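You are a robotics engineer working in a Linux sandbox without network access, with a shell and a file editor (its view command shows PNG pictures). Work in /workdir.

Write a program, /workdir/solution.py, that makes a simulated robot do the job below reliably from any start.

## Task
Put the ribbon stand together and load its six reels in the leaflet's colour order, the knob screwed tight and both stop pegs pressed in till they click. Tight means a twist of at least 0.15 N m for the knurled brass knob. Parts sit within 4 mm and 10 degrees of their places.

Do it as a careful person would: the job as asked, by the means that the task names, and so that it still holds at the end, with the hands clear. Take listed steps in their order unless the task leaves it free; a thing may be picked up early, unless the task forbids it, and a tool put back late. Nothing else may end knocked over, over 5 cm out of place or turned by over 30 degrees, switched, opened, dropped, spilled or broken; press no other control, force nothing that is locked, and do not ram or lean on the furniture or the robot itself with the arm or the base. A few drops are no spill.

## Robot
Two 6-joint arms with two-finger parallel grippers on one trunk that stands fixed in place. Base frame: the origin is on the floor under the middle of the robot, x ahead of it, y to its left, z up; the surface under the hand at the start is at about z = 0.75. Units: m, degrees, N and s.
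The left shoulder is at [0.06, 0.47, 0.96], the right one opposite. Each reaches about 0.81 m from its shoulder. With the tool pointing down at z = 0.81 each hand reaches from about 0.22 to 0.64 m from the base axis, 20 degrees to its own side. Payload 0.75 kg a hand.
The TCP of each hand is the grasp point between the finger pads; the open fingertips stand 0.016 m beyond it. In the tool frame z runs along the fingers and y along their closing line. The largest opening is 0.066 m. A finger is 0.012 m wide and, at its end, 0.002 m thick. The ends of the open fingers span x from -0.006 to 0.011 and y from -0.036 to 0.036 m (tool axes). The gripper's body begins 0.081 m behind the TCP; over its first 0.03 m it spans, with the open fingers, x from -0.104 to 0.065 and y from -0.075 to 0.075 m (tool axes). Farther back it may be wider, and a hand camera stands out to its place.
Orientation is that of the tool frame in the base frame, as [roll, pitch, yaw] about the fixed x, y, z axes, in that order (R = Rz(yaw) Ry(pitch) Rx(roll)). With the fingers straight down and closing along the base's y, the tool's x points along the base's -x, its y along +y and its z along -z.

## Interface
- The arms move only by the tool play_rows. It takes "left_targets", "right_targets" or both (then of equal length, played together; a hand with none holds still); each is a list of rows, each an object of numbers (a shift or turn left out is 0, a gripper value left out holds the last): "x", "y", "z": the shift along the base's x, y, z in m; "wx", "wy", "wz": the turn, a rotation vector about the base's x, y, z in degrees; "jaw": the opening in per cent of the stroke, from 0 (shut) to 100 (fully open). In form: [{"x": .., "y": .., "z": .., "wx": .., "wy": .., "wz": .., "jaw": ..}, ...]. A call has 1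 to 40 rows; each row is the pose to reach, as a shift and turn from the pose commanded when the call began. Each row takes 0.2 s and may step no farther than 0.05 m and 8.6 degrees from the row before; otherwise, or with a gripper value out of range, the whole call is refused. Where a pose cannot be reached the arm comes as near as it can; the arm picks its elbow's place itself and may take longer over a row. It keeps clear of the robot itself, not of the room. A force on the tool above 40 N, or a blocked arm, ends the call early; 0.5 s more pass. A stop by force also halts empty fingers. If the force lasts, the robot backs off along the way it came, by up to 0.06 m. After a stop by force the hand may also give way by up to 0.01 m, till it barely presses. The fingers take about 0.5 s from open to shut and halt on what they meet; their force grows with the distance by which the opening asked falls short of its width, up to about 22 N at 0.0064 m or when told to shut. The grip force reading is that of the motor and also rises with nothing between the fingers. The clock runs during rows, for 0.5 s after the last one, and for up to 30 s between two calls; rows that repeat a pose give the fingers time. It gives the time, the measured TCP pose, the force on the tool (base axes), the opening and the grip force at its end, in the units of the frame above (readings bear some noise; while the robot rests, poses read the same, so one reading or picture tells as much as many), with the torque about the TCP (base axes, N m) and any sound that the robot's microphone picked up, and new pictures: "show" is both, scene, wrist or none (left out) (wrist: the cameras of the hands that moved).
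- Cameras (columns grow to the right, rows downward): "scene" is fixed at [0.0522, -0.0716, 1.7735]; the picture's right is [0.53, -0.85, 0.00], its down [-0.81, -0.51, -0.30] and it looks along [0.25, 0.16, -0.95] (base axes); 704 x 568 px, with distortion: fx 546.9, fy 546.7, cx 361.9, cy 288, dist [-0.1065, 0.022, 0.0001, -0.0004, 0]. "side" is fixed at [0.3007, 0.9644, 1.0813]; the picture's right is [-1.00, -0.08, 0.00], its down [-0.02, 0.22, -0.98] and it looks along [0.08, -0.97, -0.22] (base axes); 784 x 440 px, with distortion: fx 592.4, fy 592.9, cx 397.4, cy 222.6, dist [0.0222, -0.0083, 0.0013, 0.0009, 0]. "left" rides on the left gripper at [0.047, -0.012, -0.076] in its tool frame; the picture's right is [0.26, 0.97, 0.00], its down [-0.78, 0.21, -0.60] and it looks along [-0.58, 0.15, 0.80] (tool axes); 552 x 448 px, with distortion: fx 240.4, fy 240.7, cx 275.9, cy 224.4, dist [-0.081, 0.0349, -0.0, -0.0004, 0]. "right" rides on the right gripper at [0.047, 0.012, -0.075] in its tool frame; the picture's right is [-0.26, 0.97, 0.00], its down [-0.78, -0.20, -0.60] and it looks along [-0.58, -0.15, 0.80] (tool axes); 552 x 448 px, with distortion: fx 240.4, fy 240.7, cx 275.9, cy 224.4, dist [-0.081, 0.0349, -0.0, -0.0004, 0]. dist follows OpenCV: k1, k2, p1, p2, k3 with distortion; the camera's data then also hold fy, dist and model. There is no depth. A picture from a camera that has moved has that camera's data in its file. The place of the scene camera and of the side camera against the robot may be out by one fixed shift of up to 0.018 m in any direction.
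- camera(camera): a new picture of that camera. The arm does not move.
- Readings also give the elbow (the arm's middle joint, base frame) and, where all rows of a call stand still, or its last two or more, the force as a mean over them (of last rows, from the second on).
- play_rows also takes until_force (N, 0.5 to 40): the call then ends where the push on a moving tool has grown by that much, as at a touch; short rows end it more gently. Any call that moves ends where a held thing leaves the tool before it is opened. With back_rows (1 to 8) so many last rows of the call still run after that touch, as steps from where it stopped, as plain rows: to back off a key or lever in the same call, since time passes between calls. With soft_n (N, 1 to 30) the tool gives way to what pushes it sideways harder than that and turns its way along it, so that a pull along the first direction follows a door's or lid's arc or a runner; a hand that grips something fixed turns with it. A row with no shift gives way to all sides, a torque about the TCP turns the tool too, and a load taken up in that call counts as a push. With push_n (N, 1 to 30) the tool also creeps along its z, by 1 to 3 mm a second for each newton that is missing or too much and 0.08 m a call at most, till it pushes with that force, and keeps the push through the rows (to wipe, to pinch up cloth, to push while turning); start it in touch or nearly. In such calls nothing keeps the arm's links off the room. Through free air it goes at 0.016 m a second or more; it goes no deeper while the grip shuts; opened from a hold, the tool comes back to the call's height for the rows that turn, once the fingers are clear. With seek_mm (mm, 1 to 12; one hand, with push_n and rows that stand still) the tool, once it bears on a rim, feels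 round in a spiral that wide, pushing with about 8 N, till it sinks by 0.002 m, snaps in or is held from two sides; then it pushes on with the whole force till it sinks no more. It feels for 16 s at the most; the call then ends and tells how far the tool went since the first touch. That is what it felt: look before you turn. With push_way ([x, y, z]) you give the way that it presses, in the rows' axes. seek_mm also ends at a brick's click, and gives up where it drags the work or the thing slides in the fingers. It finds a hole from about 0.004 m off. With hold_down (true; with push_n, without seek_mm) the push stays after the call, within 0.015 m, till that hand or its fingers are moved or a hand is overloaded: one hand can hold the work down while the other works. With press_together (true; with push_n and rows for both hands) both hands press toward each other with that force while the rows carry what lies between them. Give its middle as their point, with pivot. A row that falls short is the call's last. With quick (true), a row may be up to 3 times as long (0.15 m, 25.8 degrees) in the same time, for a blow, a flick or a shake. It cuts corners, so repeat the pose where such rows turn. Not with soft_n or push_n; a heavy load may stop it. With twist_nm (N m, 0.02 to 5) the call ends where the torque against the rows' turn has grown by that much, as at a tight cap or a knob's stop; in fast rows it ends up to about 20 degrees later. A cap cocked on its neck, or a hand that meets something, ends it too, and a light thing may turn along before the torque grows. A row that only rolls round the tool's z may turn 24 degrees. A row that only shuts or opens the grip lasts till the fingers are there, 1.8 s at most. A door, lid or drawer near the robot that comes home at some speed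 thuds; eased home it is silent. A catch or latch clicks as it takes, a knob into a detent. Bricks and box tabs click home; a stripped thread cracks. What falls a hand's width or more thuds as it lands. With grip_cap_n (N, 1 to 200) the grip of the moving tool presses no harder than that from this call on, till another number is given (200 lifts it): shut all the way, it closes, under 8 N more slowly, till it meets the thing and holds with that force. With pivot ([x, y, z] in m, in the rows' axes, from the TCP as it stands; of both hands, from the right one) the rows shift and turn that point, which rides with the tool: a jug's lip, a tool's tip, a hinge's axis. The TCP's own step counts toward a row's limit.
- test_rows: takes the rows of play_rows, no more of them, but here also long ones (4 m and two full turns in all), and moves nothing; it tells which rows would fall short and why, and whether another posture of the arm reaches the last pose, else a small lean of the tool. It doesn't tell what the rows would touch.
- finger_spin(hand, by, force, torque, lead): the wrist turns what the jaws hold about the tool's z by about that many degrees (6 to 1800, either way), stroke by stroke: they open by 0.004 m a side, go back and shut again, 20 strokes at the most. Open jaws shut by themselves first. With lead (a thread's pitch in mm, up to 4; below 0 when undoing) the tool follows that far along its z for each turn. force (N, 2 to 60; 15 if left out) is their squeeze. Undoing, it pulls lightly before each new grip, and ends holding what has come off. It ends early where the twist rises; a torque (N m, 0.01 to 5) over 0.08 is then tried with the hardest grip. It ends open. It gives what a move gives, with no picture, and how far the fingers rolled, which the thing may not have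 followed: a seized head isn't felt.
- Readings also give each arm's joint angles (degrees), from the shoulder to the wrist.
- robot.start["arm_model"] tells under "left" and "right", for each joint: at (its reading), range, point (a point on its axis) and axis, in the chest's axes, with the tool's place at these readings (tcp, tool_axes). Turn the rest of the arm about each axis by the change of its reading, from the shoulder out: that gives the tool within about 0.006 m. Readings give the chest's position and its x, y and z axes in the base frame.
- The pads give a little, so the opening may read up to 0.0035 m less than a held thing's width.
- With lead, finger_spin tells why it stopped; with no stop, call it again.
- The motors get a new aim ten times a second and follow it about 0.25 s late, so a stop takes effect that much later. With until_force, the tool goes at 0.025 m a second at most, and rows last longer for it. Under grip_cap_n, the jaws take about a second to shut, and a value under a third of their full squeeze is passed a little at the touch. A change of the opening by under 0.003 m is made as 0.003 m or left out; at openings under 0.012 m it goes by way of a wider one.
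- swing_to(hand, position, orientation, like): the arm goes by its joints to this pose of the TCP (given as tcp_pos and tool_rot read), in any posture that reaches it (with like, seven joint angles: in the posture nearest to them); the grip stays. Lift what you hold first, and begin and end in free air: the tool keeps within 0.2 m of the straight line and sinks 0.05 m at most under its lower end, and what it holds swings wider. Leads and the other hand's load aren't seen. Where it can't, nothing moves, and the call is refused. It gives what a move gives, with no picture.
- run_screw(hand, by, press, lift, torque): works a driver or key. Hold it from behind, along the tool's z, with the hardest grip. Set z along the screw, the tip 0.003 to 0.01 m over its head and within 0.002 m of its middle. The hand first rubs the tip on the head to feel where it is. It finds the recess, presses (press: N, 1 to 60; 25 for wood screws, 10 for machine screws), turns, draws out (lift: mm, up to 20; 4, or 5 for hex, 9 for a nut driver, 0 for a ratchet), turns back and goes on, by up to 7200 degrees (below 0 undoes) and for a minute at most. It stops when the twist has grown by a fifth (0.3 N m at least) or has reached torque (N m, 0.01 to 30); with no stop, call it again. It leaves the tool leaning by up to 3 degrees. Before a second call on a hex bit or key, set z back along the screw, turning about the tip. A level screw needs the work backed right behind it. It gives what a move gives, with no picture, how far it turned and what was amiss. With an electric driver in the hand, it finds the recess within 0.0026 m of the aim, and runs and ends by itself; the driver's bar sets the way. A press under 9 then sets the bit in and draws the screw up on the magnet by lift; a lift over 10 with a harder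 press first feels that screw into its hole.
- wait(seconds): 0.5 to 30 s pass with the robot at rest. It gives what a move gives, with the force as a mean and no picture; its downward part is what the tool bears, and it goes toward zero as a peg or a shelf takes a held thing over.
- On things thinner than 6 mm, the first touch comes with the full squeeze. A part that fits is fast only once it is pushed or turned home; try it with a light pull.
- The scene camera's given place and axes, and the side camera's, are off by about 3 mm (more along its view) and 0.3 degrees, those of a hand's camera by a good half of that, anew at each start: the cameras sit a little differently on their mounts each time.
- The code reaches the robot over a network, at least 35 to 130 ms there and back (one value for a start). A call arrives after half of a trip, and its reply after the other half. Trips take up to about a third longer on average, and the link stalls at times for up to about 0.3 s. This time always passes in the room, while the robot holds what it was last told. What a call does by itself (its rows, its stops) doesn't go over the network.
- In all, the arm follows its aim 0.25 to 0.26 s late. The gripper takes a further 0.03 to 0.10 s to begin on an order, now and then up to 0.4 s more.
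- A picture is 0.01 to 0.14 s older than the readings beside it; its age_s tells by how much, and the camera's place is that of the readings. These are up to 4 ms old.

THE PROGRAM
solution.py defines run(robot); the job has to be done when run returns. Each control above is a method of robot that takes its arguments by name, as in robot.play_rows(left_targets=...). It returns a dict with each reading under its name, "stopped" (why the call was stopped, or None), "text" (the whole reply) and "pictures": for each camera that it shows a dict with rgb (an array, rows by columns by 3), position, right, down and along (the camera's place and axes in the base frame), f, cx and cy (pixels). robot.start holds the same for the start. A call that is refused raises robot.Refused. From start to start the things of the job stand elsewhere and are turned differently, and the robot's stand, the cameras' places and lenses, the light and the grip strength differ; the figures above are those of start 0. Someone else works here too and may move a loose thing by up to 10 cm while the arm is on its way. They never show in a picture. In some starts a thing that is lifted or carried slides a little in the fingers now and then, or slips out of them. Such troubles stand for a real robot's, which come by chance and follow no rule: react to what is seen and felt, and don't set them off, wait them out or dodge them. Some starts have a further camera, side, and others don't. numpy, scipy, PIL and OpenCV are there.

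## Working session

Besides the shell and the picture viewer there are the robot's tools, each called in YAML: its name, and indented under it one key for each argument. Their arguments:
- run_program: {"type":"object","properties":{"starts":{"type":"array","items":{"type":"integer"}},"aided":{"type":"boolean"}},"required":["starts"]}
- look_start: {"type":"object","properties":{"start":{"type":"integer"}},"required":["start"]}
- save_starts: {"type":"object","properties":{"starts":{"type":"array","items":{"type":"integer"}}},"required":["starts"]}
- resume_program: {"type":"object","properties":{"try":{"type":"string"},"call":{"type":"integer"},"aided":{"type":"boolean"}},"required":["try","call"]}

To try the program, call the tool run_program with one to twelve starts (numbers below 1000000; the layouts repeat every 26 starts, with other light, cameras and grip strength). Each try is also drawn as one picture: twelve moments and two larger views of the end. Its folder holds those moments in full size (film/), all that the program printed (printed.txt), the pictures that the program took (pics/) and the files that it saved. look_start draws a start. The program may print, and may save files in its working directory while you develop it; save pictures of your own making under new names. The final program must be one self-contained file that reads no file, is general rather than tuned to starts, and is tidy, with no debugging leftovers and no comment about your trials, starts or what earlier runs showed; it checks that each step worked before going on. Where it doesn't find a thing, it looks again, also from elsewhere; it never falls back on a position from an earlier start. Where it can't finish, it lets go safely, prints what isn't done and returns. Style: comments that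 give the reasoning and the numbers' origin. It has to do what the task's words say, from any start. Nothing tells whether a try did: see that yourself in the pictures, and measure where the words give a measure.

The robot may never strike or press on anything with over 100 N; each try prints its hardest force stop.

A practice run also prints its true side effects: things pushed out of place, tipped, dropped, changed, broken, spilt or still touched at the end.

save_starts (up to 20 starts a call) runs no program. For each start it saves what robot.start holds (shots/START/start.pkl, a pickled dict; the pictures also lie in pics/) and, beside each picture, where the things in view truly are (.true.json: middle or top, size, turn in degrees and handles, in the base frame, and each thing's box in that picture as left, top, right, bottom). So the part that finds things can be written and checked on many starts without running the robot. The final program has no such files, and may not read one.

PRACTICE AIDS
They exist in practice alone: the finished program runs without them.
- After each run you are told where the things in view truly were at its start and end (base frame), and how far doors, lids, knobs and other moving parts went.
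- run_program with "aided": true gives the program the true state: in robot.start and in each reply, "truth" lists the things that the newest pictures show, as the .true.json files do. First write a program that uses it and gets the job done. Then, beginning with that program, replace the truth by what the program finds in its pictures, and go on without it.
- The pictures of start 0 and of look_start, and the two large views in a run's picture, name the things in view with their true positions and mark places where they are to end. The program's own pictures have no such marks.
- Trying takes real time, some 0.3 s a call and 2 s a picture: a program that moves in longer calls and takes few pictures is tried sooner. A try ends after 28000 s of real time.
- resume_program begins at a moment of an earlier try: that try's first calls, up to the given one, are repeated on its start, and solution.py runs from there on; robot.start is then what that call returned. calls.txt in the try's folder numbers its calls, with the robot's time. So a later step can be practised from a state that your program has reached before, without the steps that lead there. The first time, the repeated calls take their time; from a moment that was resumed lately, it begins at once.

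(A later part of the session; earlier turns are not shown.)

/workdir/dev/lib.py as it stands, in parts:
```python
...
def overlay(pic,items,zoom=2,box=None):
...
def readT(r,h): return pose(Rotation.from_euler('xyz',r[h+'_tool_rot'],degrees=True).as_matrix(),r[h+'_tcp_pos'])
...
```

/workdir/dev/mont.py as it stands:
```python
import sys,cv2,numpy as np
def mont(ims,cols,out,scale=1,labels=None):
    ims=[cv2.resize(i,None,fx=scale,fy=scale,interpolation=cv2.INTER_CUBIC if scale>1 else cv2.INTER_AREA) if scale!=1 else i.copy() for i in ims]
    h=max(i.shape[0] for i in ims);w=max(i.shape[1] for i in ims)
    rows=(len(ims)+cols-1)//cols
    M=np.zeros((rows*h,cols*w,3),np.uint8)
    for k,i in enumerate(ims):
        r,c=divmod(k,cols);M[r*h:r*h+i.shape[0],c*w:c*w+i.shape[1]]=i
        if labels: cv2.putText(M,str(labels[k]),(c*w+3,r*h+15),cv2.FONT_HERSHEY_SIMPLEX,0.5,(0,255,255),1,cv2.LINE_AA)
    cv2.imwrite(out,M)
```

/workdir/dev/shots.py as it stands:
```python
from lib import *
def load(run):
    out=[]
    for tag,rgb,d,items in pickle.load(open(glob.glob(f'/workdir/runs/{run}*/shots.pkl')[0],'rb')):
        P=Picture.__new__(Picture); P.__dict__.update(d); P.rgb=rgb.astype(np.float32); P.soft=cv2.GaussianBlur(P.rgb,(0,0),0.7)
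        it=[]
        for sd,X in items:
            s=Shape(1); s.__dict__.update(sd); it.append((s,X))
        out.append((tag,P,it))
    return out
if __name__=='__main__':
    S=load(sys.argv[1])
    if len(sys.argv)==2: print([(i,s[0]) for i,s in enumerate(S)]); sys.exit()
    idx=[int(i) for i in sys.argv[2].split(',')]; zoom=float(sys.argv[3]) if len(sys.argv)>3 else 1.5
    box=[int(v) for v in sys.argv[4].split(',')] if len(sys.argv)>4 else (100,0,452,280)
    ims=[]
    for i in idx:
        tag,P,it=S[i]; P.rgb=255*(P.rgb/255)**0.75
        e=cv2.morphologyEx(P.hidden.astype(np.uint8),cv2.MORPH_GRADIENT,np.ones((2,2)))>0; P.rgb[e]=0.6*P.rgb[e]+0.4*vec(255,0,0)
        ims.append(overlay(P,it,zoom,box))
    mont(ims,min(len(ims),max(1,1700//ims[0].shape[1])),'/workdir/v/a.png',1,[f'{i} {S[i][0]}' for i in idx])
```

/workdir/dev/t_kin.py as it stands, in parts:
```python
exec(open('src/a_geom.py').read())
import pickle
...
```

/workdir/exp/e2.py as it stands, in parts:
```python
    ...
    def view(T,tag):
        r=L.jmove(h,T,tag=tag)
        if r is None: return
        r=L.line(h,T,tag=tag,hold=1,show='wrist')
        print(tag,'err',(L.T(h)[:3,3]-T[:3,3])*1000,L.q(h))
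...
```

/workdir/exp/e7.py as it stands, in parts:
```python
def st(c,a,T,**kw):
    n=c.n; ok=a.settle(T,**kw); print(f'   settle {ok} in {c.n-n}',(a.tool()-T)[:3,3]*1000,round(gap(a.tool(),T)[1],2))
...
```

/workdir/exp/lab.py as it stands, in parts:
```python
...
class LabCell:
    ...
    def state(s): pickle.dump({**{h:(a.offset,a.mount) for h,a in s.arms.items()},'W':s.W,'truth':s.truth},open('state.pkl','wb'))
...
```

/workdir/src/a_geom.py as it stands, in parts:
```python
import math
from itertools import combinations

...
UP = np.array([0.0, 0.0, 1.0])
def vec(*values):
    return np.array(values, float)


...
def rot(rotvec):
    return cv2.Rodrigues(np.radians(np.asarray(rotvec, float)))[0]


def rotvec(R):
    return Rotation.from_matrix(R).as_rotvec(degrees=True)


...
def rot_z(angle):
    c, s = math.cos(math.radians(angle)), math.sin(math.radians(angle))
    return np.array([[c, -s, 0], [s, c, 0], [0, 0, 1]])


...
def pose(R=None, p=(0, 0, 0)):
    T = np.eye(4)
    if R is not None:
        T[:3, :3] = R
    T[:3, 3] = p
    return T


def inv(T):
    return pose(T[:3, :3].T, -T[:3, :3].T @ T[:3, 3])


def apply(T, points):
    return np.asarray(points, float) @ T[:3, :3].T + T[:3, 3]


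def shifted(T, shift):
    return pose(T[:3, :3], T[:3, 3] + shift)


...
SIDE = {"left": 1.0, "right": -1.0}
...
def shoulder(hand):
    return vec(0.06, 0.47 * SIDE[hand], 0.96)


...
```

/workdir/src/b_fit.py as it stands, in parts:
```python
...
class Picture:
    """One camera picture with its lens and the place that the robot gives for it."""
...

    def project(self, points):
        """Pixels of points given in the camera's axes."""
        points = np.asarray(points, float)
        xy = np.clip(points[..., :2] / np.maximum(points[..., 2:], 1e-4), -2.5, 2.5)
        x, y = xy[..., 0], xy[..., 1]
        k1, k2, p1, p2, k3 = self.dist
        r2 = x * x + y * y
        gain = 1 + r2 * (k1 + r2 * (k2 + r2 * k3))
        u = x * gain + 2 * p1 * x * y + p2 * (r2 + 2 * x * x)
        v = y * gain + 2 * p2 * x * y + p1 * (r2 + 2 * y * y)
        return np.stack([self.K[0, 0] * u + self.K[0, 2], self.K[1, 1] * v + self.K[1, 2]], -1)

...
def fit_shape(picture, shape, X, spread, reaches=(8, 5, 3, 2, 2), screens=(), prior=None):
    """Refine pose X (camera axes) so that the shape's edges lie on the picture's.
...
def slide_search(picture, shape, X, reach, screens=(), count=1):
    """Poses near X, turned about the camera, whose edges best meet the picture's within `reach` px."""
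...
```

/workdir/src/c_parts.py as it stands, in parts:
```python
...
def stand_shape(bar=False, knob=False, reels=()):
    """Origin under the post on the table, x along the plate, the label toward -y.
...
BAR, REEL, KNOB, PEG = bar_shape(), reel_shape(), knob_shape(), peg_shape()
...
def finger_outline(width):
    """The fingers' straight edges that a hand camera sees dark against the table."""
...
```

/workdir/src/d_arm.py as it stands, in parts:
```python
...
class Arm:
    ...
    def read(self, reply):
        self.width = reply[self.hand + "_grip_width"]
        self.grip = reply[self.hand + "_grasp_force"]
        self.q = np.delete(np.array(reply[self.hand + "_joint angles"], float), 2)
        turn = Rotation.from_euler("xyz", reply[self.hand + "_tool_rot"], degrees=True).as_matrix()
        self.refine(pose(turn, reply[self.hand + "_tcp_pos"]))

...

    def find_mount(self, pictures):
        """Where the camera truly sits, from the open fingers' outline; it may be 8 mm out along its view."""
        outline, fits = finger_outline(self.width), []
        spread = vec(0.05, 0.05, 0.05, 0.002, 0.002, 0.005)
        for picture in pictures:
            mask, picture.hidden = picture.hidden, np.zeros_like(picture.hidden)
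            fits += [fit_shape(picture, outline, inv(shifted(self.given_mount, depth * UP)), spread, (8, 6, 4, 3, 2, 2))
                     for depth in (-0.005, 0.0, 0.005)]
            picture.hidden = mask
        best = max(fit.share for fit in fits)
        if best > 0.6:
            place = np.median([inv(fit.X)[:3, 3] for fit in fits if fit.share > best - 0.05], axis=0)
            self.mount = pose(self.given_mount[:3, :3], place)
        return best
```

resume_program:
  try: "008_start14"
  call: 67
  aided: true

```text
start 14: the program ran to its end; ended at 169 s after 61 calls; force stops 7, the hardest at 64 N; side effects: reel stand is still touched; picture: runs/012_start14/film.png
truly, at the start (base frame, m): ribbon stand base middle [0.413, 0.027, 0.82], turned -88.0 degrees; cross bar middle [0.23, 0.034, 0.758], turned -104.0 degrees; purple ribbon reel middle [0.305, 0.281, 0.762], turned 25.0 degrees; blue ribbon reel middle [0.445, 0.207, 0.762], turned -152.0 degrees; green ribbon reel middle [0.23, -0.153, 0.762], turned -104.0 degrees; yellow ribbon reel middle [0.466, 0.378, 0.762], turned 157.0 degrees; pink ribbon reel middle [0.367, -0.175, 0.762], turned -165.0 degrees; red ribbon reel middle [0.347, -0.263, 0.762], turned -92.0 degrees; knurled brass knob middle [0.253, 0.41, 0.758], turned 137.0 degrees; stop peg middle [0.293, -0.182, 0.756], turned 142.0 degrees; stop peg middle [0.436, -0.111, 0.756], turned -9.0 degrees; peg block middle [0.3, -0.025, 0.758], turned -90.0 degrees; ribbon stand leaflet middle [0.616, -0.042, 0.883], turned -96.0 degrees; spacer strip middle [0.32, -0.4, 0.754], turned -88.0 degrees; purple album page middle [0.495, -0.39, 0.77], turned -89.0 degrees; spacer strip middle [0.32,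 -0.453, 0.754], turned -91.0 degrees
truly, at the end (base frame, m): ribbon stand base middle [0.419, 0.028, 0.82], turned -92.0 degrees; cross bar middle [0.419, 0.028, 0.873], turned -93.0 degrees; purple ribbon reel middle [0.305, 0.281, 0.762], turned 25.0 degrees; blue ribbon reel middle [0.445, 0.207, 0.762], turned -152.0 degrees; green ribbon reel middle [0.23, -0.153, 0.762], turned -104.0 degrees; yellow ribbon reel middle [0.466, 0.378, 0.762], turned 157.0 degrees; pink ribbon reel middle [0.367, -0.175, 0.762], turned -165.0 degrees; red ribbon reel middle [0.347, -0.263, 0.762], turned -92.0 degrees; knurled brass knob middle [0.322, -0.058, 0.761], turned -168.0 degrees; stop peg middle [0.293, -0.182, 0.756], turned 142.0 degrees; stop peg middle [0.436, -0.111, 0.756], turned -9.0 degrees; peg block middle [0.297, -0.025, 0.758], turned -95.0 degrees; ribbon stand leaflet middle [0.616, -0.042, 0.883], turned -96.0 degrees; spacer strip middle [0.32, -0.559, 0.754], turned -92.0 degrees; spacer strip middle [0.32, -0.506, 0.754], turned -89.0 degrees; album back board middle [0.32, -0.7, 0.788], turned -90.0 degrees
] None ['stops so far: 7, the hardest at 64 N']
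  [47 swing_to] None ['stops so far: 7, the hardest at 64 N']
  [48 swing_to] None ['stops so far: 7, the hardest at 64 N']
  [49 swing_to] None ['stops so far: 7, the hardest at 64 N']
  [50 swing_to] None ['stops so far: 7, the hardest at 64 N']
   settle False in 7 [ 0.54 -1.98 -1.9 ] 2.02
  [51 swing_to] None ['stops so far: 7, the hardest at 64 N']
51 lag [ 1.76 -1.18  3.83] [15.0, -19.2, 1.4]
52 see held share 0.90 n 51 off [ 0.   -0.09  0.17] [ 1.36  0.12 -0.1 ]
52 see stand share 0.68 n 271 off [-0.35  0.11 -0.5 ] [-0.06  0.16  0.21]
  rel [  1.97   1.98 150.45]
  [53 swing_to] None ['stops so far: 7, the hardest at 64 N']
53 lag [ 1.23 -1.4   4.2 ] [14.6, -17.9, 1.5]
54 see held share 0.95 n 54 off [-0.05 -0.05  0.28] [ 1.43  0.12 -0.11]
54 see stand share 0.74 n 291 off [-0.86  0.18 -0.41] [0.07 0.63 0.64]
  rel [  2.07   0.42 147.94]
  [55 swing_to] None ['stops so far: 7, the hardest at 64 N']
55 lag [ 0.74 -1.66  7.99] [-11.8, 14.4, 4.5]
56 see held share 0.89 n 51 off [ 0.06 -0.14  0.08] [ 1.09  0.17 -0.08]
56 see stand share 0.66 n 229 off [-0.71  0.06  0.46] [0.02 0.14 0.13]
  rel [  2.49   1.25 146.73]
[51.21 51.64 36.94  0.43 91.07 -5.89]
  [57 finger_spin] the grip shut on nothing ['stops so far: 7, the hardest at 64 N', 'fingers rolled: 149.0', 'strokes: 2', 'stopped: the grip shut on nothing']
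t: 169.3
left_tcp_pos: [0.4188, 0.0267, 0.9041]
left_tool_rot: [-179.6, 0.9, -46.4]
left_ft_force: [-6.3, 7.5, 0.7]
left_mean force: [-5.63, 7.54, 0.11]
left_wrist_torque: [-0.04, -0.1, 0.02]
left_grip_width: 0.0053
left_grasp_force: 16.7
left_joint angles: [51.1, 52.2, 0.0, 36.6, -0.4, 92.1, -175.3]
left_elbow: [0.2319, 0.2572, 1.0968]
right_tcp_pos: [0.3496, -0.5764, 1.0948]
right_tool_rot: [-179.8, 10.4, 159.8]
right_ft_force: [0.7, 0.1, 0.0]
right_mean force: [0.24, -0.12, -0.18]
right_wrist_torque: [0.02, 0.01, -0.03]
right_grip_width: 0.066
right_grasp_force: 0.1
right_joint angles: [-20.0, -16.1, 0.0, 101.0, -0.3, 84.8, 0.1]
right_elbow: [0.0349, -0.4609, 1.265]
chest position: [0.0, 0.0001, 0.9599]
chest axes: [[1.0, 0.0, 0.0], [0.0, 1.0, -0.0001], [0.0, 0.0001, 1.0]]
stops so far: 7, the hardest at 64 N
fingers rolled: 149.0
strokes: 2
stopped: the grip shut on nothing
[  51.13   52.26   36.32   -0.32   92.36 -175.29]
58 see held share 0.36 n 13 off [ 2.11 -0.92  1.71] [-2.22 -2.13  0.15]
58 see stand share 0.58 n 205 off [-3.26  0.58  1.68] [-0.06  0.59 -4.49]
  rel [  3.73   4.93 147.3 ]
```

```bash
cd /workdir; head -75 runs/012_start14/printed.txt | cut -c1-220; python3 dev/shots.py 012
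```

```text
side [  63.46   35.99  121.34 -148.08   65.57  -17.65]
6 see side share 0.52 n 322 off [ 2.08 -4.07  3.27] [0.36 0.47 0.61]
9 see knob share 0.79 n 47 off [-1.74  2.72 -5.72] [ 0.06 -0.21 -0.  ]
   settle True in 3 [0.02 0.06 0.22] 0.35
13 see knob share 0.84 n 59 off [ 0.4  -0.07  0.52] [ 0.33  0.34 -0.  ]
  [14 swing_to] stopped (left hand): the force on the tool passed its limit at 58 N (the readings are from after the stop); the commanded pose is now the measured one ['stops so far: 1, the hardest at 58 N', 'stopped (le
  [15 swing_to] stopped (left hand): the force on the tool passed its limit at 57 N (the readings are from after the stop); the commanded pose is now the measured one ['stops so far: 2, the hardest at 58 N', 'stopped (le
  [16 swing_to] stopped (left hand): the force on the tool passed its limit at 52 N (the readings are from after the stop); the commanded pose is now the measured one ['stops so far: 3, the hardest at 58 N', 'stopped (le
  [17 swing_to] stopped (left hand): the force on the tool passed its limit at 47 N (the readings are from after the stop); the commanded pose is now the measured one ['stops so far: 4, the hardest at 58 N', 'stopped (le
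  [18 swing_to] stopped (left hand): the force on the tool passed its limit at 51 N (the readings are from after the stop); the commanded pose is now the measured one ['stops so far: 5, the hardest at 58 N', 'stopped (le
  [19 swing_to] stopped (left hand): the force on the tool passed its limit at 64 N (the readings are from after the stop); the commanded pose is now the measured one ['stops so far: 6, the hardest at 64 N', 'stopped (le
  [20 swing_to] stopped (left hand): the force on the tool passed its limit at 51 N (the readings are from after the stop); the commanded pose is now the measured one ['stops so far: 7, the hardest at 64 N', 'stopped (le
   settle False in 7 [-1.92  0.43  6.45] 0.78
21 see knob share 0.86 n 67 off [-0.19 -0.01  0.84] [ 0.65  0.15 -0.  ]
before [ 0.1   0.53 15.52]
  [22 play_rows] None ['stops so far: 7, the hardest at 64 N']
w 0.0218 31.9
  [23 play_rows] None ['stops so far: 7, the hardest at 64 N']
24 see held share 0.86 n 50 off [0.71 2.28 0.57] [-0.99 -0.64 -0.01]
H [ 0.24  2.95 15.13] [ 25.68 177.84  -0.36]
  [25 play_rows] None ['stops so far: 7, the hardest at 64 N']
  [26 play_rows] None ['stops so far: 7, the hardest at 64 N']
27 see held share 0.89 n 52 off [-0.08 -0.08 -0.02] [-0.   -0.12 -0.  ]
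27 see stand share 0.66 n 293 off [ 3.78 -0.63  3.22] [-0.5   0.09 -0.82]
  rel [  1.62  -7.   168.64] H [ 0.23  2.84 15.15]
  [28 swing_to] None ['stops so far: 7, the hardest at 64 N']
  [29 swing_to] None ['stops so far: 7, the hardest at 64 N']
  [30 swing_to] None ['stops so far: 7, the hardest at 64 N']
  [31 swing_to] None ['stops so far: 7, the hardest at 64 N']
  [32 swing_to] None ['stops so far: 7, the hardest at 64 N']
  [33 swing_to] None ['stops so far: 7, the hardest at 64 N']
  [34 swing_to] None ['stops so far: 7, the hardest at 64 N']
   settle False in 7 [ 1.13  0.87 -0.43] 1.9
35 see held share 0.82 n 47 off [ 0.58 -0.08 -0.38] [1.25 4.14 0.1 ]
35 see stand share 0.64 n 264 off [ 0.25  0.2  -0.22] [ 0.32 -0.05  0.03]
  rel [ -1.57   1.82 154.95] H [-0.21  3.24 15.52]
  [36 swing_to] None ['stops so far: 7, the hardest at 64 N']
  [37 swing_to] None ['stops so far: 7, the hardest at 64 N']
  [38 swing_to] None ['stops so far: 7, the hardest at 64 N']
  [39 swing_to] None ['stops so far: 7, the hardest at 64 N']
  [40 swing_to] None ['stops so far: 7, the hardest at 64 N']
  [41 swing_to] None ['stops so far: 7, the hardest at 64 N']
  [42 swing_to] None ['stops so far: 7, the hardest at 64 N']
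   settle False in 7 [ 1.14 -0.9   1.79] 2.32
43 see held share 0.87 n 50 off [-0.17  0.03  0.16] [-0.72  1.12  0.12]
43 see stand share 0.64 n 263 off [-0.14 -0.09 -0.07] [-0.18  0.28  0.16]
  rel [  0.87   0.31 151.91] H [-0.06  3.12 15.37]
  [44 swing_to] None ['stops so far: 7, the hardest at 64 N']
  [45 swing_to] None ['stops so far: 7, the hardest at 64 N']
  [46 swing_to] None ['stops so far: 7, the hardest at 64 N']
  [47 swing_to] None ['stops so far: 7, the hardest at 64 N']
  [48 swing_to] None ['stops so far: 7, the hardest at 64 N']
  [49 swing_to] None ['stops so far: 7, the hardest at 64 N']
  [50 swing_to] None ['stops so far: 7, the hardest at 64 N']
   settle False in 7 [ 0.54 -1.98 -1.9 ] 2.02
  [51 swing_to] None ['stops so far: 7, the hardest at 64 N']
51 lag [ 1.76 -1.18  3.83] [15.0, -19.2, 1.4]
52 see held share 0.90 n 51 off [ 0.   -0.09  0.17] [ 1.36  0.12 -0.1 ]
52 see stand share 0.68 n 271 off [-0.35  0.11 -0.5 ] [-0.06  0.16  0.21]
  rel [  1.97   1.98 150.45]
  [53 swing_to] None ['stops so far: 7, the hardest at 64 N']
53 lag [ 1.23 -1.4   4.2 ] [14.6, -17.9, 1.5]
54 see held share 0.95 n 54 off [-0.05 -0.05  0.28] [ 1.43  0.12 -0.11]
54 see stand share 0.74 n 291 off [-0.86  0.18 -0.41] [0.07 0.63 0.64]
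  rel [  2.07   0.42 147.94]
  [55 swing_to] None ['stops so far: 7, the hardest at 64 N']
55 lag [ 0.74 -1.66  7.99] [-11.8, 14.4, 4.5]
56 see held share 0.89 n 51 off [ 0.06 -0.14  0.08] [ 1.09  0.17 -0.08]
56 see stand share 0.66 n 229 off [-0.71  0.06  0.46] [0.02 0.14 0.13]
  rel [  2.49   1.25 146.73]
[51.21 51.64 36.94  0.43 91.07 -5.89]
  [57 finger_spin] the grip shut on nothing ['stops so far: 7, the hardest at 64 N', 'fingers rolled: 149.0', 'strokes: 2', 'stopped: the grip shut on nothing']
t: 169.3
left_tcp_pos: [0.4188, 0.0267, 0.9041]
left_tool_rot: [-179.6, 0.9, -46.4]
[(0, 'side'), (1, 'knob'), (2, 'knob'), (3, 'knob'), (4, 'held'), (5, 'held'), (6, 'stand'), (7, 'held'), (8, 'stand'), (9, 'held'), (10, 'stand'), (11, 'held'), (12, 'stand'), (13, 'held'), (14, 'stand'), (15, 'held'), (16, 'stand'), (17, 'held'), (18, 'stand')]
```

```bash
cd /workdir; cat dev/t_f2.py dev/c_fing.py; python3 dev/shots.py 012 0,3,4,16 2.2 90,0,470,300
```

```text
from lib import *
acc={}
X,Z=np.meshgrid(np.arange(-0.035,0.035,0.0001),np.arange(-0.06,0.025,0.0001))
for h in SIDE:
  Ms=[]
  for k in range(26):
    s=pickle.load(open(f'shots/{k}/start.pkl','rb')); P=Picture(s['pictures'][h]); M=inv(readT(s,h))@P.place; Ms.append(np.r_[M[:3,3]*1000,rotvec(M[:3,:3])])
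    for sg in (-1,1):
        px=P.project(apply(inv(M),np.stack([X,X*0+sg*0.033,Z],-1)))
        acc.setdefault((h,sg),[]).append(P.sample(P.rgb.max(2),px))
  print(h,np.mean(Ms,0),np.std(Ms,0))
ims=[]
for k in (('left',1),('left',-1)):
    a=np.median(acc[k]+acc[('right',-k[1])],0); im=cv2.cvtColor((255*np.clip(a/140,0,1)**0.7).astype(np.uint8),cv2.COLOR_GRAY2BGR)
    for v in range(-30,31,10): cv2.line(im,(350+v*10,0),(350+v*10,850),(0,200,0) if v else (0,0,255),1)
    for v in range(-50,21,10): cv2.line(im,(0,600+v*10),(700,600+v*10),(0,200,0) if v else (0,0,255),1)
    ims.append(im)
mont(ims,2,'v/a.png')
from lib import *
def fing(d,w=0.066):
    s=Shape(0.001)
    for sg in (-1,1):
        y=lambda v:sg*(w/2+v); face=vec(0.5,-0.4*sg,-0.7)
        a=vec(d['xa'],y(d['y0']),d['zt']);b=vec(d['xb'],y(d['y0']),d['zt'])
        c=vec(d['xc'],y(d['yc']),-0.030); e=vec(d['xe'],y(d['ye']),-0.015)
        s.line(a+0.05*(c-a),c,face,vec(-1,-sg,0),LIGHTER)
        s.line(a+0.1*(b-a),a+0.9*(b-a),face,vec(0,0,1),LIGHTER)
        b2=b+vec(0,sg*d['yb'],0)
        s.line(b2+0.08*(e-b2),e,face,vec(1,0,0),LIGHTER)
    return s
D=dict(xa=-0.0005,xb=0.009,zt=0.0155,y0=0.0,xc=-0.016,yc=0.0041,xe=0.0165,ye=0.012,yb=0.001)
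V=[]
for h in SIDE:
  for k in range(26):
    s=pickle.load(open(f'shots/{k}/start.pkl','rb')); P=Picture(s['pictures'][h]); V.append((P,inv(inv(readT(s,h))@P.place)))
sp=vec(.05,.05,.05,.002,.002,.002)
def fits(D,R=(6,4,3,2,2)):
    S=fing(D); return [fit_shape(P,S,X,sp,R) for P,X in V]
for it in range(3):
    F=fits(D); d=np.array([(inv(X)@f.X)[:3,3] for (P,X),f in zip(V,F)])*1000; m=np.median(d,0)/1000
    print('shift',d.mean(0),d.std(0),'share',np.mean([f.share for f in F]),np.min([f.share for f in F]))
    for k in ('xa','xb','xc','xe'): D[k]+=m[0]
    D['zt']+=m[2]
    F=fits(D); views=[(P,f.X) for (P,_),f in zip(V,F)][it::3]
    calib(fing,D,views,['xe','ye','yc','xc','xb','yb','y0'],sp,rounds=1,stepmm=0.4/(it+1),span=3)
F=fits(D); d=np.array([(inv(X)@f.X)[:3,3] for (P,X),f in zip(V,F)])*1000
print(d[:26].mean(0),d[:26].std(0),d[26:].mean(0),d[26:].std(0)); print(np.array([f.share for f in F]).round(2))
c=np.array([inv(f.X)[:3,3] for f in F])*1000; print(c[:26].mean(0),c[:26].std(0),c[26:].mean(0),c[26:].std(0)); print(np.sqrt(np.diag(F[0].covariance))[3:]*1000)
mont([overlay(V[i][0],[(fing(D),F[i].X)],3,'auto') for i in (2,31)],2,'v/a.png')
```

View /workdir/v/a.png

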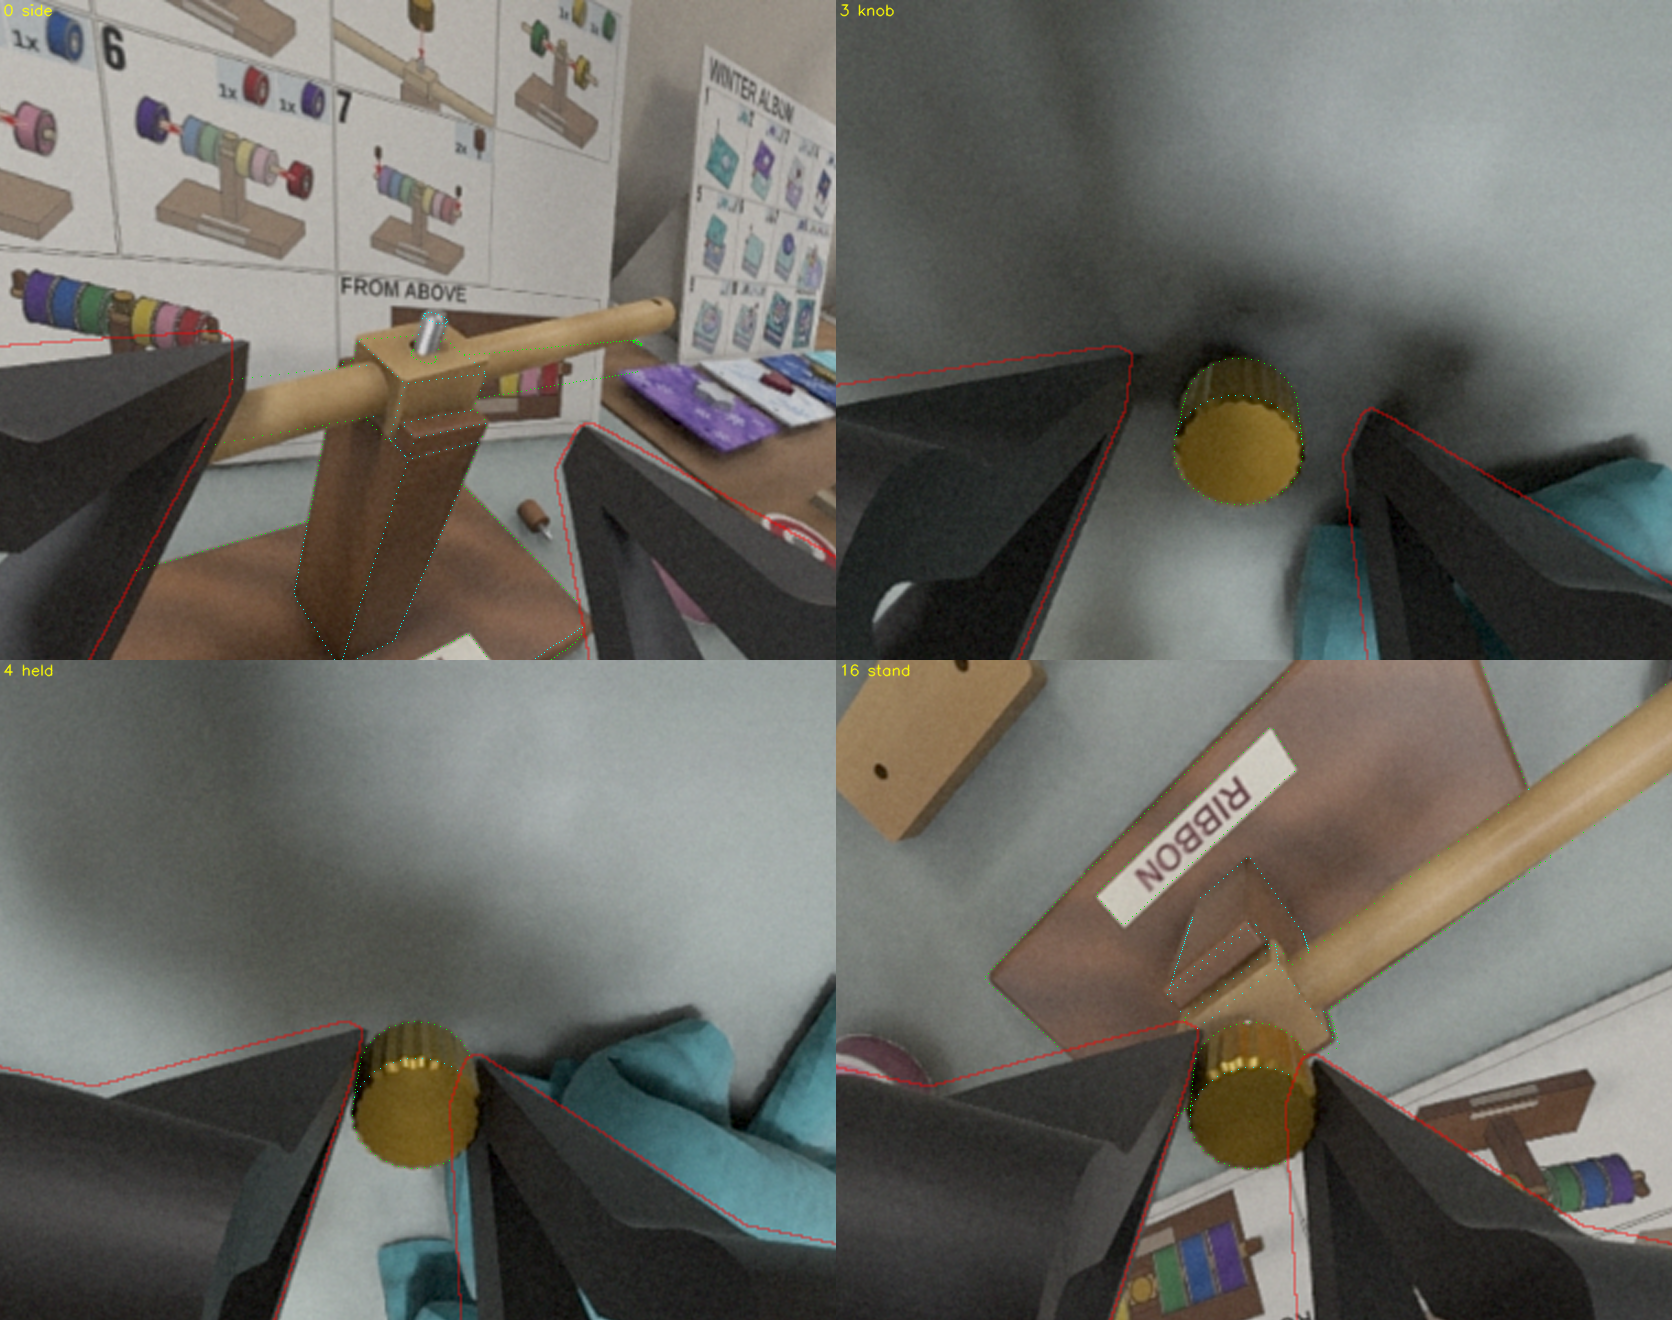

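```bash
cd /workdir; cat > dev/t_m.py <<'E'
from lib import *
from shots import load
S=load('008'); st=pickle.load(open('runs/008_start14/state.pkl','rb'))
s=pickle.load(open('shots/14/start.pkl','rb'))
ims=[]
for h,idx in (('left',(0,1)),('right',(3,))):
    P0=Picture(s['pictures'][h]); M=inv(readT(s,h))@P0.place; print(h,'given',M[:3,3]*1000,rotvec(M[:3,:3]),'used',st[h][1][:3,3]*1000,rotvec(st[h][1][:3,:3]),s[h+'_grip_width'])
    for P in [P0]+[S[i][1] for i in idx]:
        P.hidden=np.zeros_like(P.hidden); o=finger_outline(0.066)
        for depth in (-0.005,0,0.005):
            F=fit_shape(P,o,inv(shifted(M,depth*UP)),vec(0.05, 0.05, 0.05, 0.002, 0.002, 0.005),(8,6,4,3,2,2)); print('  ',depth,round(F.share,2),(inv(F.X)[:3,3]-M[:3,3])*1000)
        P.rgb=255*(P.rgb/255)**0.6
        ims.append(overlay(P,[(o,inv(st[h][1]))],2,(120,110,440,340)))
mont(ims,3,'v/a.png')
E
python3 dev/t_m.py
```

```text
left given [ 46.4027 -12.3244 -75.1883] [-31.2427 -23.9522  72.3557] used [ 47.8503 -11.0271 -69.5282] [-31.2427 -23.9522  72.3557] 0.066
   -0.005 0.6 [-0.3223  1.0212 -4.5534]
   0 0.85 [1.3015 1.2505 4.559 ]
   0.005 0.85 [1.3015 1.2512 4.5612]
   -0.005 0.6 [-0.4667  1.0218 -5.2504]
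   0 0.76 [1.2777 1.2728 4.6644]
   0.005 0.75 [1.2792 1.2753 4.6992]
   -0.005 0.63 [-0.1084  1.0703 -3.1297]
   0 0.64 [-0.0968  1.0705 -3.0494]
   0.005 0.75 [1.621  1.3194 6.6209]
right given [ 45.8926  12.1462 -74.9696] [-25.7973 -33.3823 100.704 ] used [ 47.0344  13.3446 -73.7131] [-25.7973 -33.3823 100.704 ] 0.066
   -0.005 0.61 [ 0.0955  1.3084 -5.1674]
   0 0.92 [1.2151 1.1481 1.3245]
   0.005 0.92 [1.2174 1.1461 1.3186]
   -0.005 0.98 [1.1086 1.2173 1.3286]
   0 0.98 [1.1124 1.2186 1.3217]
   0.005 0.99 [1.1193 1.2144 1.3192]
```

View /workdir/v/a.png

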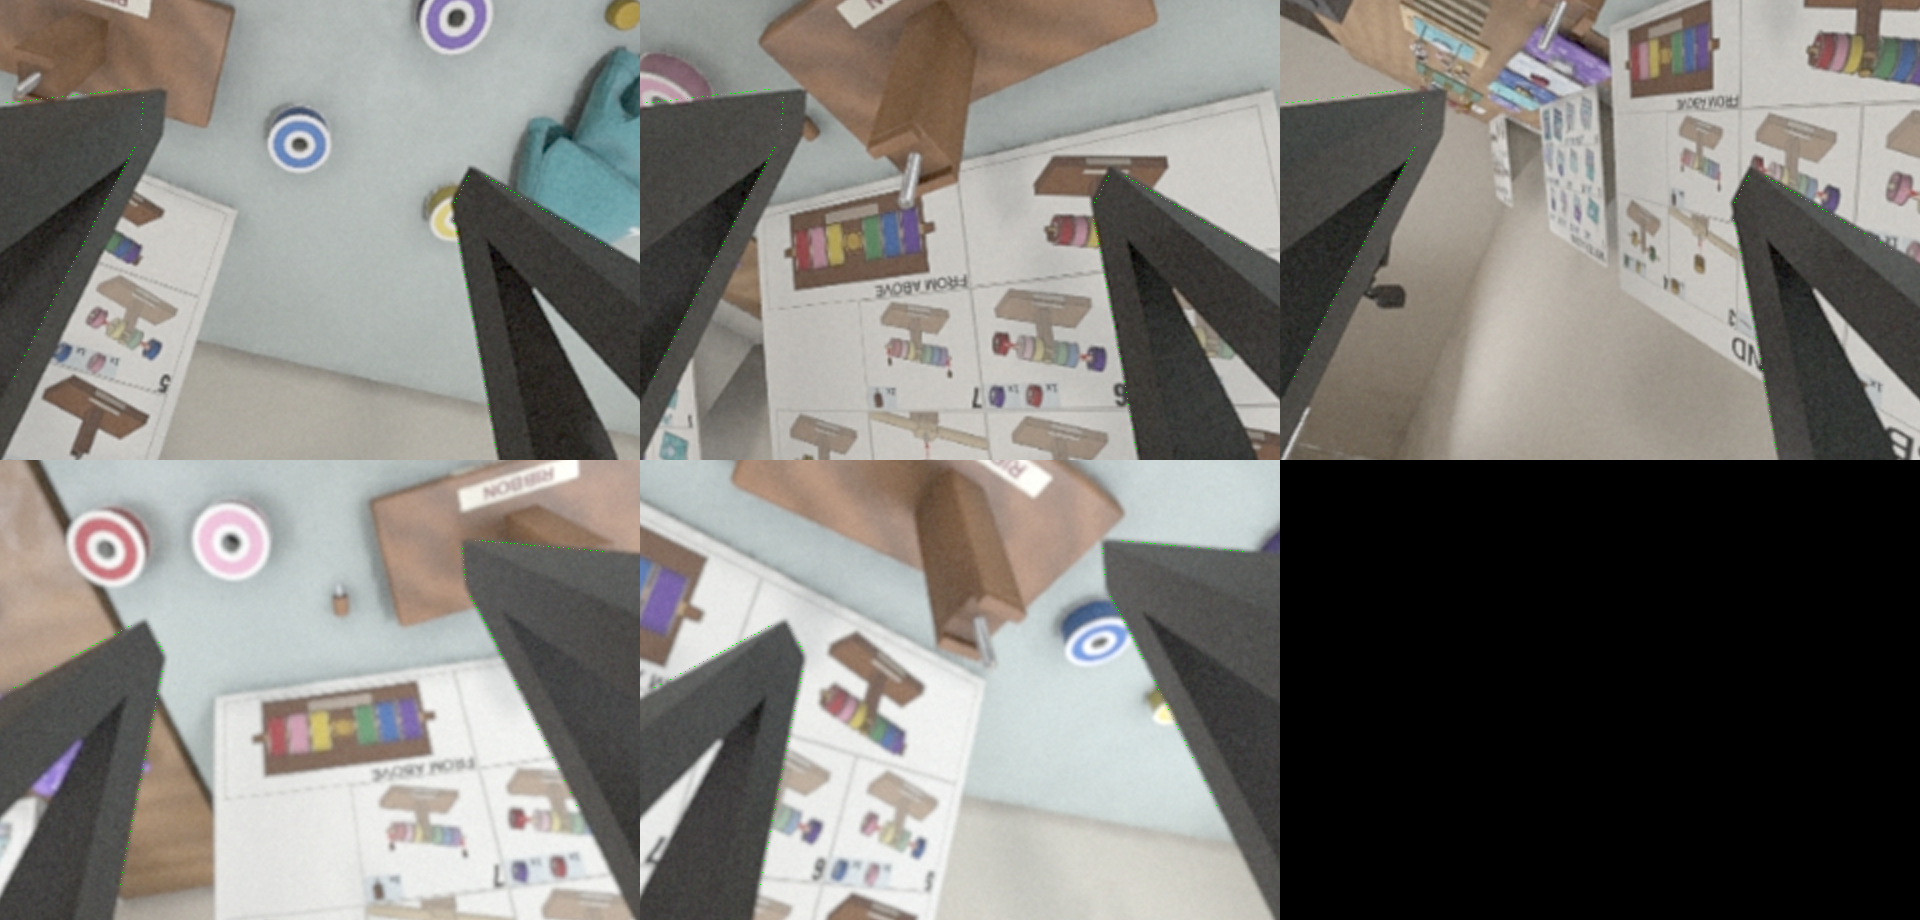

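```bash
cd /workdir; python3 - <<'E'
s=open('src/d_arm.py').read()
a=s.index('    def find_mount')
s=s[:a]+'''    def find_mount(self, pictures):
        """Where the camera truly sits, from the open fingers' outline; it may be 8 mm out along its view."""
        outline, spread = finger_outline(self.width), vec(0.05, 0.05, 0.05, 0.003, 0.003, 0.005)
        # The lightest of all views has the fingers on a light ground; cutting off the dark tones
        # wipes out the edges between their own faces.
        lightest = np.max([picture.rgb for picture in pictures], axis=0)
        flat = pictures[0].showing(np.maximum(lightest, 0.5 * np.percentile(lightest, 75)))
        rough = max((fit_shape(flat, outline, inv(shifted(self.given_mount, (0, y, z))), spread, (10, 7, 4, 3),
                               prior=inv(self.given_mount))
                     for y in (-0.003, 0.0, 0.003) for z in (-0.005, 0.0, 0.005)), key=lambda fit: fit.share)
        fits = [fit_shape(picture.showing(picture.rgb), outline, rough.X, spread, (2, 2), prior=inv(self.given_mount))
                for picture in pictures]
        places = [inv(fit.X)[:3, 3] for fit in fits if fit.share > 0.7]
        if places:
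            self.mount = pose(self.given_mount[:3, :3], np.median(places, axis=0))
        return bool(places)


'''
open('src/d_arm.py','w').write(s)
s=open('src/b_fit.py').read()
s=s.replace('''    def project(self, points):''','''    def showing(self, rgb):
        """The same view with other pixels, and nothing masked."""
        other = copy.copy(self)
        other.rgb, other.soft, other.hidden = rgb, cv2.GaussianBlur(rgb, (0, 0), 0.7), np.zeros_like(self.hidden)
        return other

    def project(self, points):''')
open('src/b_fit.py','w').write(s)
s=open('src/a_geom.py').read()
s=s.replace("import math\n","import copy\nimport math\n")
open('src/a_geom.py','w').write(s)
E
cat > dev/t_m.py <<'E'
from lib import *
D=[];ims=[]
for k in range(26):
    s=pickle.load(open(f'shots/{k}/start.pkl','rb'))
    for h in SIDE:
        a=Arm(None,h,s); P=Picture(s['pictures'][h]); ok=a.find_mount([P]); d=(a.mount-a.given_mount)[:3,3]*1000
        F=fit_shape(P,finger_outline(a.width),inv(a.mount),vec(.01,.01,.01,1e-4,1e-4,1e-4),(2,))
        print(k,h,ok,d.round(1),round(F.share,2),end=' | ' if h=='left' else '\n'); D.append(d)
print(np.mean(D,0),np.std(D,0))
E
python3 dev/t_m.py
cat > /tmp/b.py <<'E'
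import sys; sys.path.insert(0,'/workdir/dev')
from lib import *
from shots import load
S=load('012'); tag,P,it=S[0]; X=it[0][1]; P.hidden[:]=False
sh=stand_shape(); B=X@pose(None,(0,0,0.122))
FB=max((fit_shape(P,BAR,Y@pose(rot((0,t,0))),vec(3,6,3,.005,.005,.005),(8,6,4,3,2,2)) for t in(-5,0,5) for Y in slide_search(P,BAR,B,15,(),3)),key=lambda f:f.amount)
F=max((fit_shape(P,sh,Y,vec(2,2,3,.005,.005,.005),(8,6,4,3,2,2),[(BAR,FB.X)]) for Y in slide_search(P,sh,X,15,(),4)),key=lambda f:f.amount)
r=inv(F.X)@FB.X; print(F.share,FB.share,r[:3,3]*1000,rotvec(r[:3,:3]))
P.rgb=255*(P.rgb/255)**0.7
mont([overlay(P,[],5,(200,110,400,300)),overlay(P,[(sh,F.X),(BAR,FB.X)],5,(200,110,400,300))],2,'v/a.png')
E
python3 /tmp/b.py
```

```text
0 left True [ 0.7  0.6 -1.7] 0.99 | 0 right True [-1.6 -0.4  0.7] 0.95
1 left True [ 1.3  2.  -0.2] 0.92 | 1 right True [-0.6 -1.2  3.3] 0.94
2 left True [ 1.2 -0.5  1.4] 1.0 | 2 right True [ 1.3  0.2 -0.3] 1.0
3 left True [ 4.5 -0.2 -2.9] 0.9 | 3 right True [0.8 2.3 0.6] 0.96
4 left True [ 1.2  0.  -1.8] 0.99 | 4 right True [-0.8  0.3  0.5] 0.95
5 left True [ 0.3 -0.8 -3.1] 1.0 | 5 right True [-1.5 -0.7 -1.3] 0.96
6 left True [ 0.2  0.2 -1.3] 0.99 | 6 right True [ 3.  -1.3 -3.6] 0.99
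7 left True [ 0.5  0.  -2.7] 0.98 | 7 right True [ 1.1 -2.9 -1.2] 0.94
8 left True [0.1 2.7 1.2] 0.98 | 8 right True [-0.4  1.5 -2.4] 0.93
9 left True [ 2.   0.4 -0.8] 0.99 | 9 right True [-1.1  3.4  1.3] 1.0
10 left True [-0.4  2.2  0.2] 1.0 | 10 right True [-0.2  2.5 -0.1] 0.92
11 left True [ 2.4 -1.8 -1. ] 0.95 | 11 right True [ 0.5 -0.7  2.2] 0.97
12 left True [-0.2  0.4  1. ] 0.99 | 12 right True [ 1.6  1.9 -0.5] 0.99
13 left True [ 1.  -1.7 -1.1] 0.97 | 13 right True [-1.1 -1.5 -1.9] 0.98
14 left True [ 3.8 -1.4 -1.9] 0.99 | 14 right True [1.2 1.2 1.3] 0.86
15 left True [-0.9  0.1  0.5] 0.99 | 15 right True [ 0.1  0.9 -1.2] 0.88
16 left True [ 3.8 -1.7 -4.1] 0.94 | 16 right True [ 1.   0.6 -0.3] 0.93
17 left True [ 0.1 -0.4 -1.1] 1.0 | 17 right True [ 2.1  2.3 -0.5] 0.97
18 left True [ 0.5 -0.2 -0.8] 0.87 | 18 right True [-0.5 -2.  -1.5] 0.98
19 left True [ 3.3 -1.2 -0.8] 0.81 | 19 right True [ 3.1 -2.2 -2.6] 0.99
20 left True [-1.1 -0.1  0. ] 0.99 | 20 right True [-0.8 -2.1 -0.6] 0.94
21 left True [0.7 0.4 0. ] 0.96 | 21 right True [-1.8 -2.6 -1.1] 0.95
22 left True [-1.1  0.3  1.2] 1.0 | 22 right True [-0.7 -0.   0.5] 0.97
23 left True [-0.7 -0.4  2.7] 1.0 | 23 right False [0. 0. 0.] 0.38
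24 left True [ 0.3  0.4 -0.9] 1.0 | 24 right True [ 1.6 -1.1 -2.3] 0.97
25 left True [-0.3  0.8 -0.3] 0.99 | 25 right True [ 0.3  0.8 -2.8] 1.0
[ 0.5743 -0.0134 -0.6197] [1.4729 1.4199 1.5546]
0.5589274069236071 0.46619904818109514 [  2.6001  -0.9351 122.9716] [ 1.7078 -7.8724  0.1474]
```

View /workdir/v/a.png

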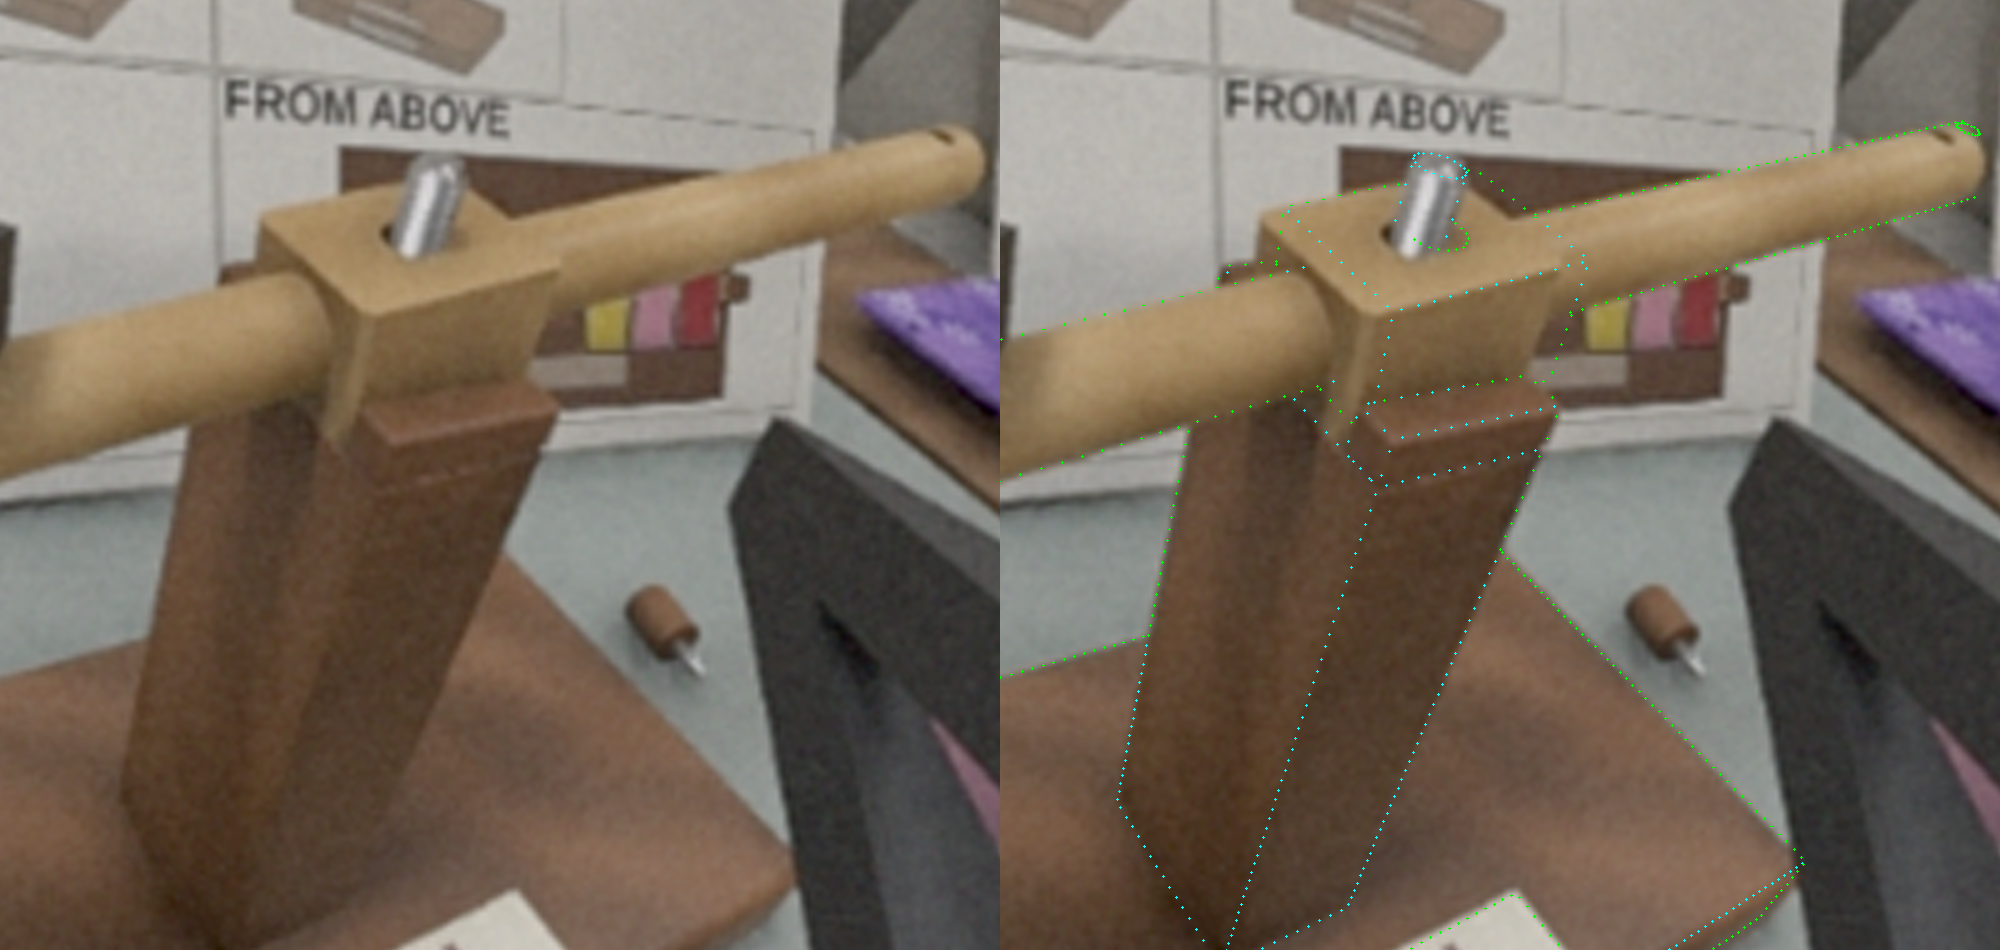

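```bash
cd /workdir
cat > dev/layouts.py <<'E'
from lib import *
def truth(k):
    W={}; seen=set()
    for f in glob.glob(f'/workdir/shots/{k}/pics/*.true.json'):
        d=json.load(open(f)); d=d['things'] if isinstance(d,dict) and 'things' in d else d
        for t in d:
            n=t['name']; key=(n,tuple(np.round(t.get('centre',[0]),3)))
            if key in seen or 'yaw' not in t: continue
            seen.add(key)
            if n=='stop peg': n='peg2' if 'peg1' in W else 'peg1'
            elif 'reel' in n: n=n.split()[0]
            elif 'knob' in n: n='knob'
            elif 'stand base' in n: n='stand'
            elif n=='cross bar': n='bar'
            elif n=='peg block': n='block'
            elif n=='ribbon stand leaflet': n='leaflet'
            else: continue
            W[n]=pose(rot_z(t['yaw']),t['centre'])
    return W
COL=dict(red=(0,0,220),green=(0,160,0),blue=(220,80,0),pink=(200,150,255),purple=(160,0,130),yellow=(0,220,240))
def draw(W,extra=()):
    im=np.full((330,520,3),200,np.uint8); px=lambda p:(int(290-p[1]*500),int(330-(p[0]-0.15)*500))
    def box(T,a,b,c,t=-1):
        pts=np.array([px(apply(T,(i*a,j*b,0))) for i,j in((1,1),(1,-1),(-1,-1),(-1,1))]); cv2.fillConvexPoly(im,pts,c) if t<0 else cv2.polylines(im,[pts],True,c,t)
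    for h in SIDE: cv2.circle(im,px(shoulder(h)),265,(150,150,150),1)
    for n,T in W.items():
        if n in COL: cv2.circle(im,px(T[:3,3]),13,COL[n],-1)
        elif n=='stand': box(T,.1,.05,(40,60,110)); box(T@pose(None,(0,-.035,0)),.04,.007,(255,255,255))
        elif n=='bar': box(T,.113,.006,(110,170,210))
        elif n=='block': box(T,.04,.015,(110,170,210))
        elif n=='leaflet': box(T,.21,.096,(255,255,255))
        elif n=='knob': cv2.circle(im,px(T[:3,3]),6,(0,150,190),-1)
        elif 'peg' in n: cv2.circle(im,px(T[:3,3]),4,(0,0,0),-1)
    for T in extra: box(T,.1,.05,(0,0,255),2)
    return im
if __name__=='__main__':
    mont([draw(truth(k)) for k in range(26)],5,'v/a.png',0.75,list(range(26)))
E
python3 dev/layouts.py
```

```text
(no output)
```

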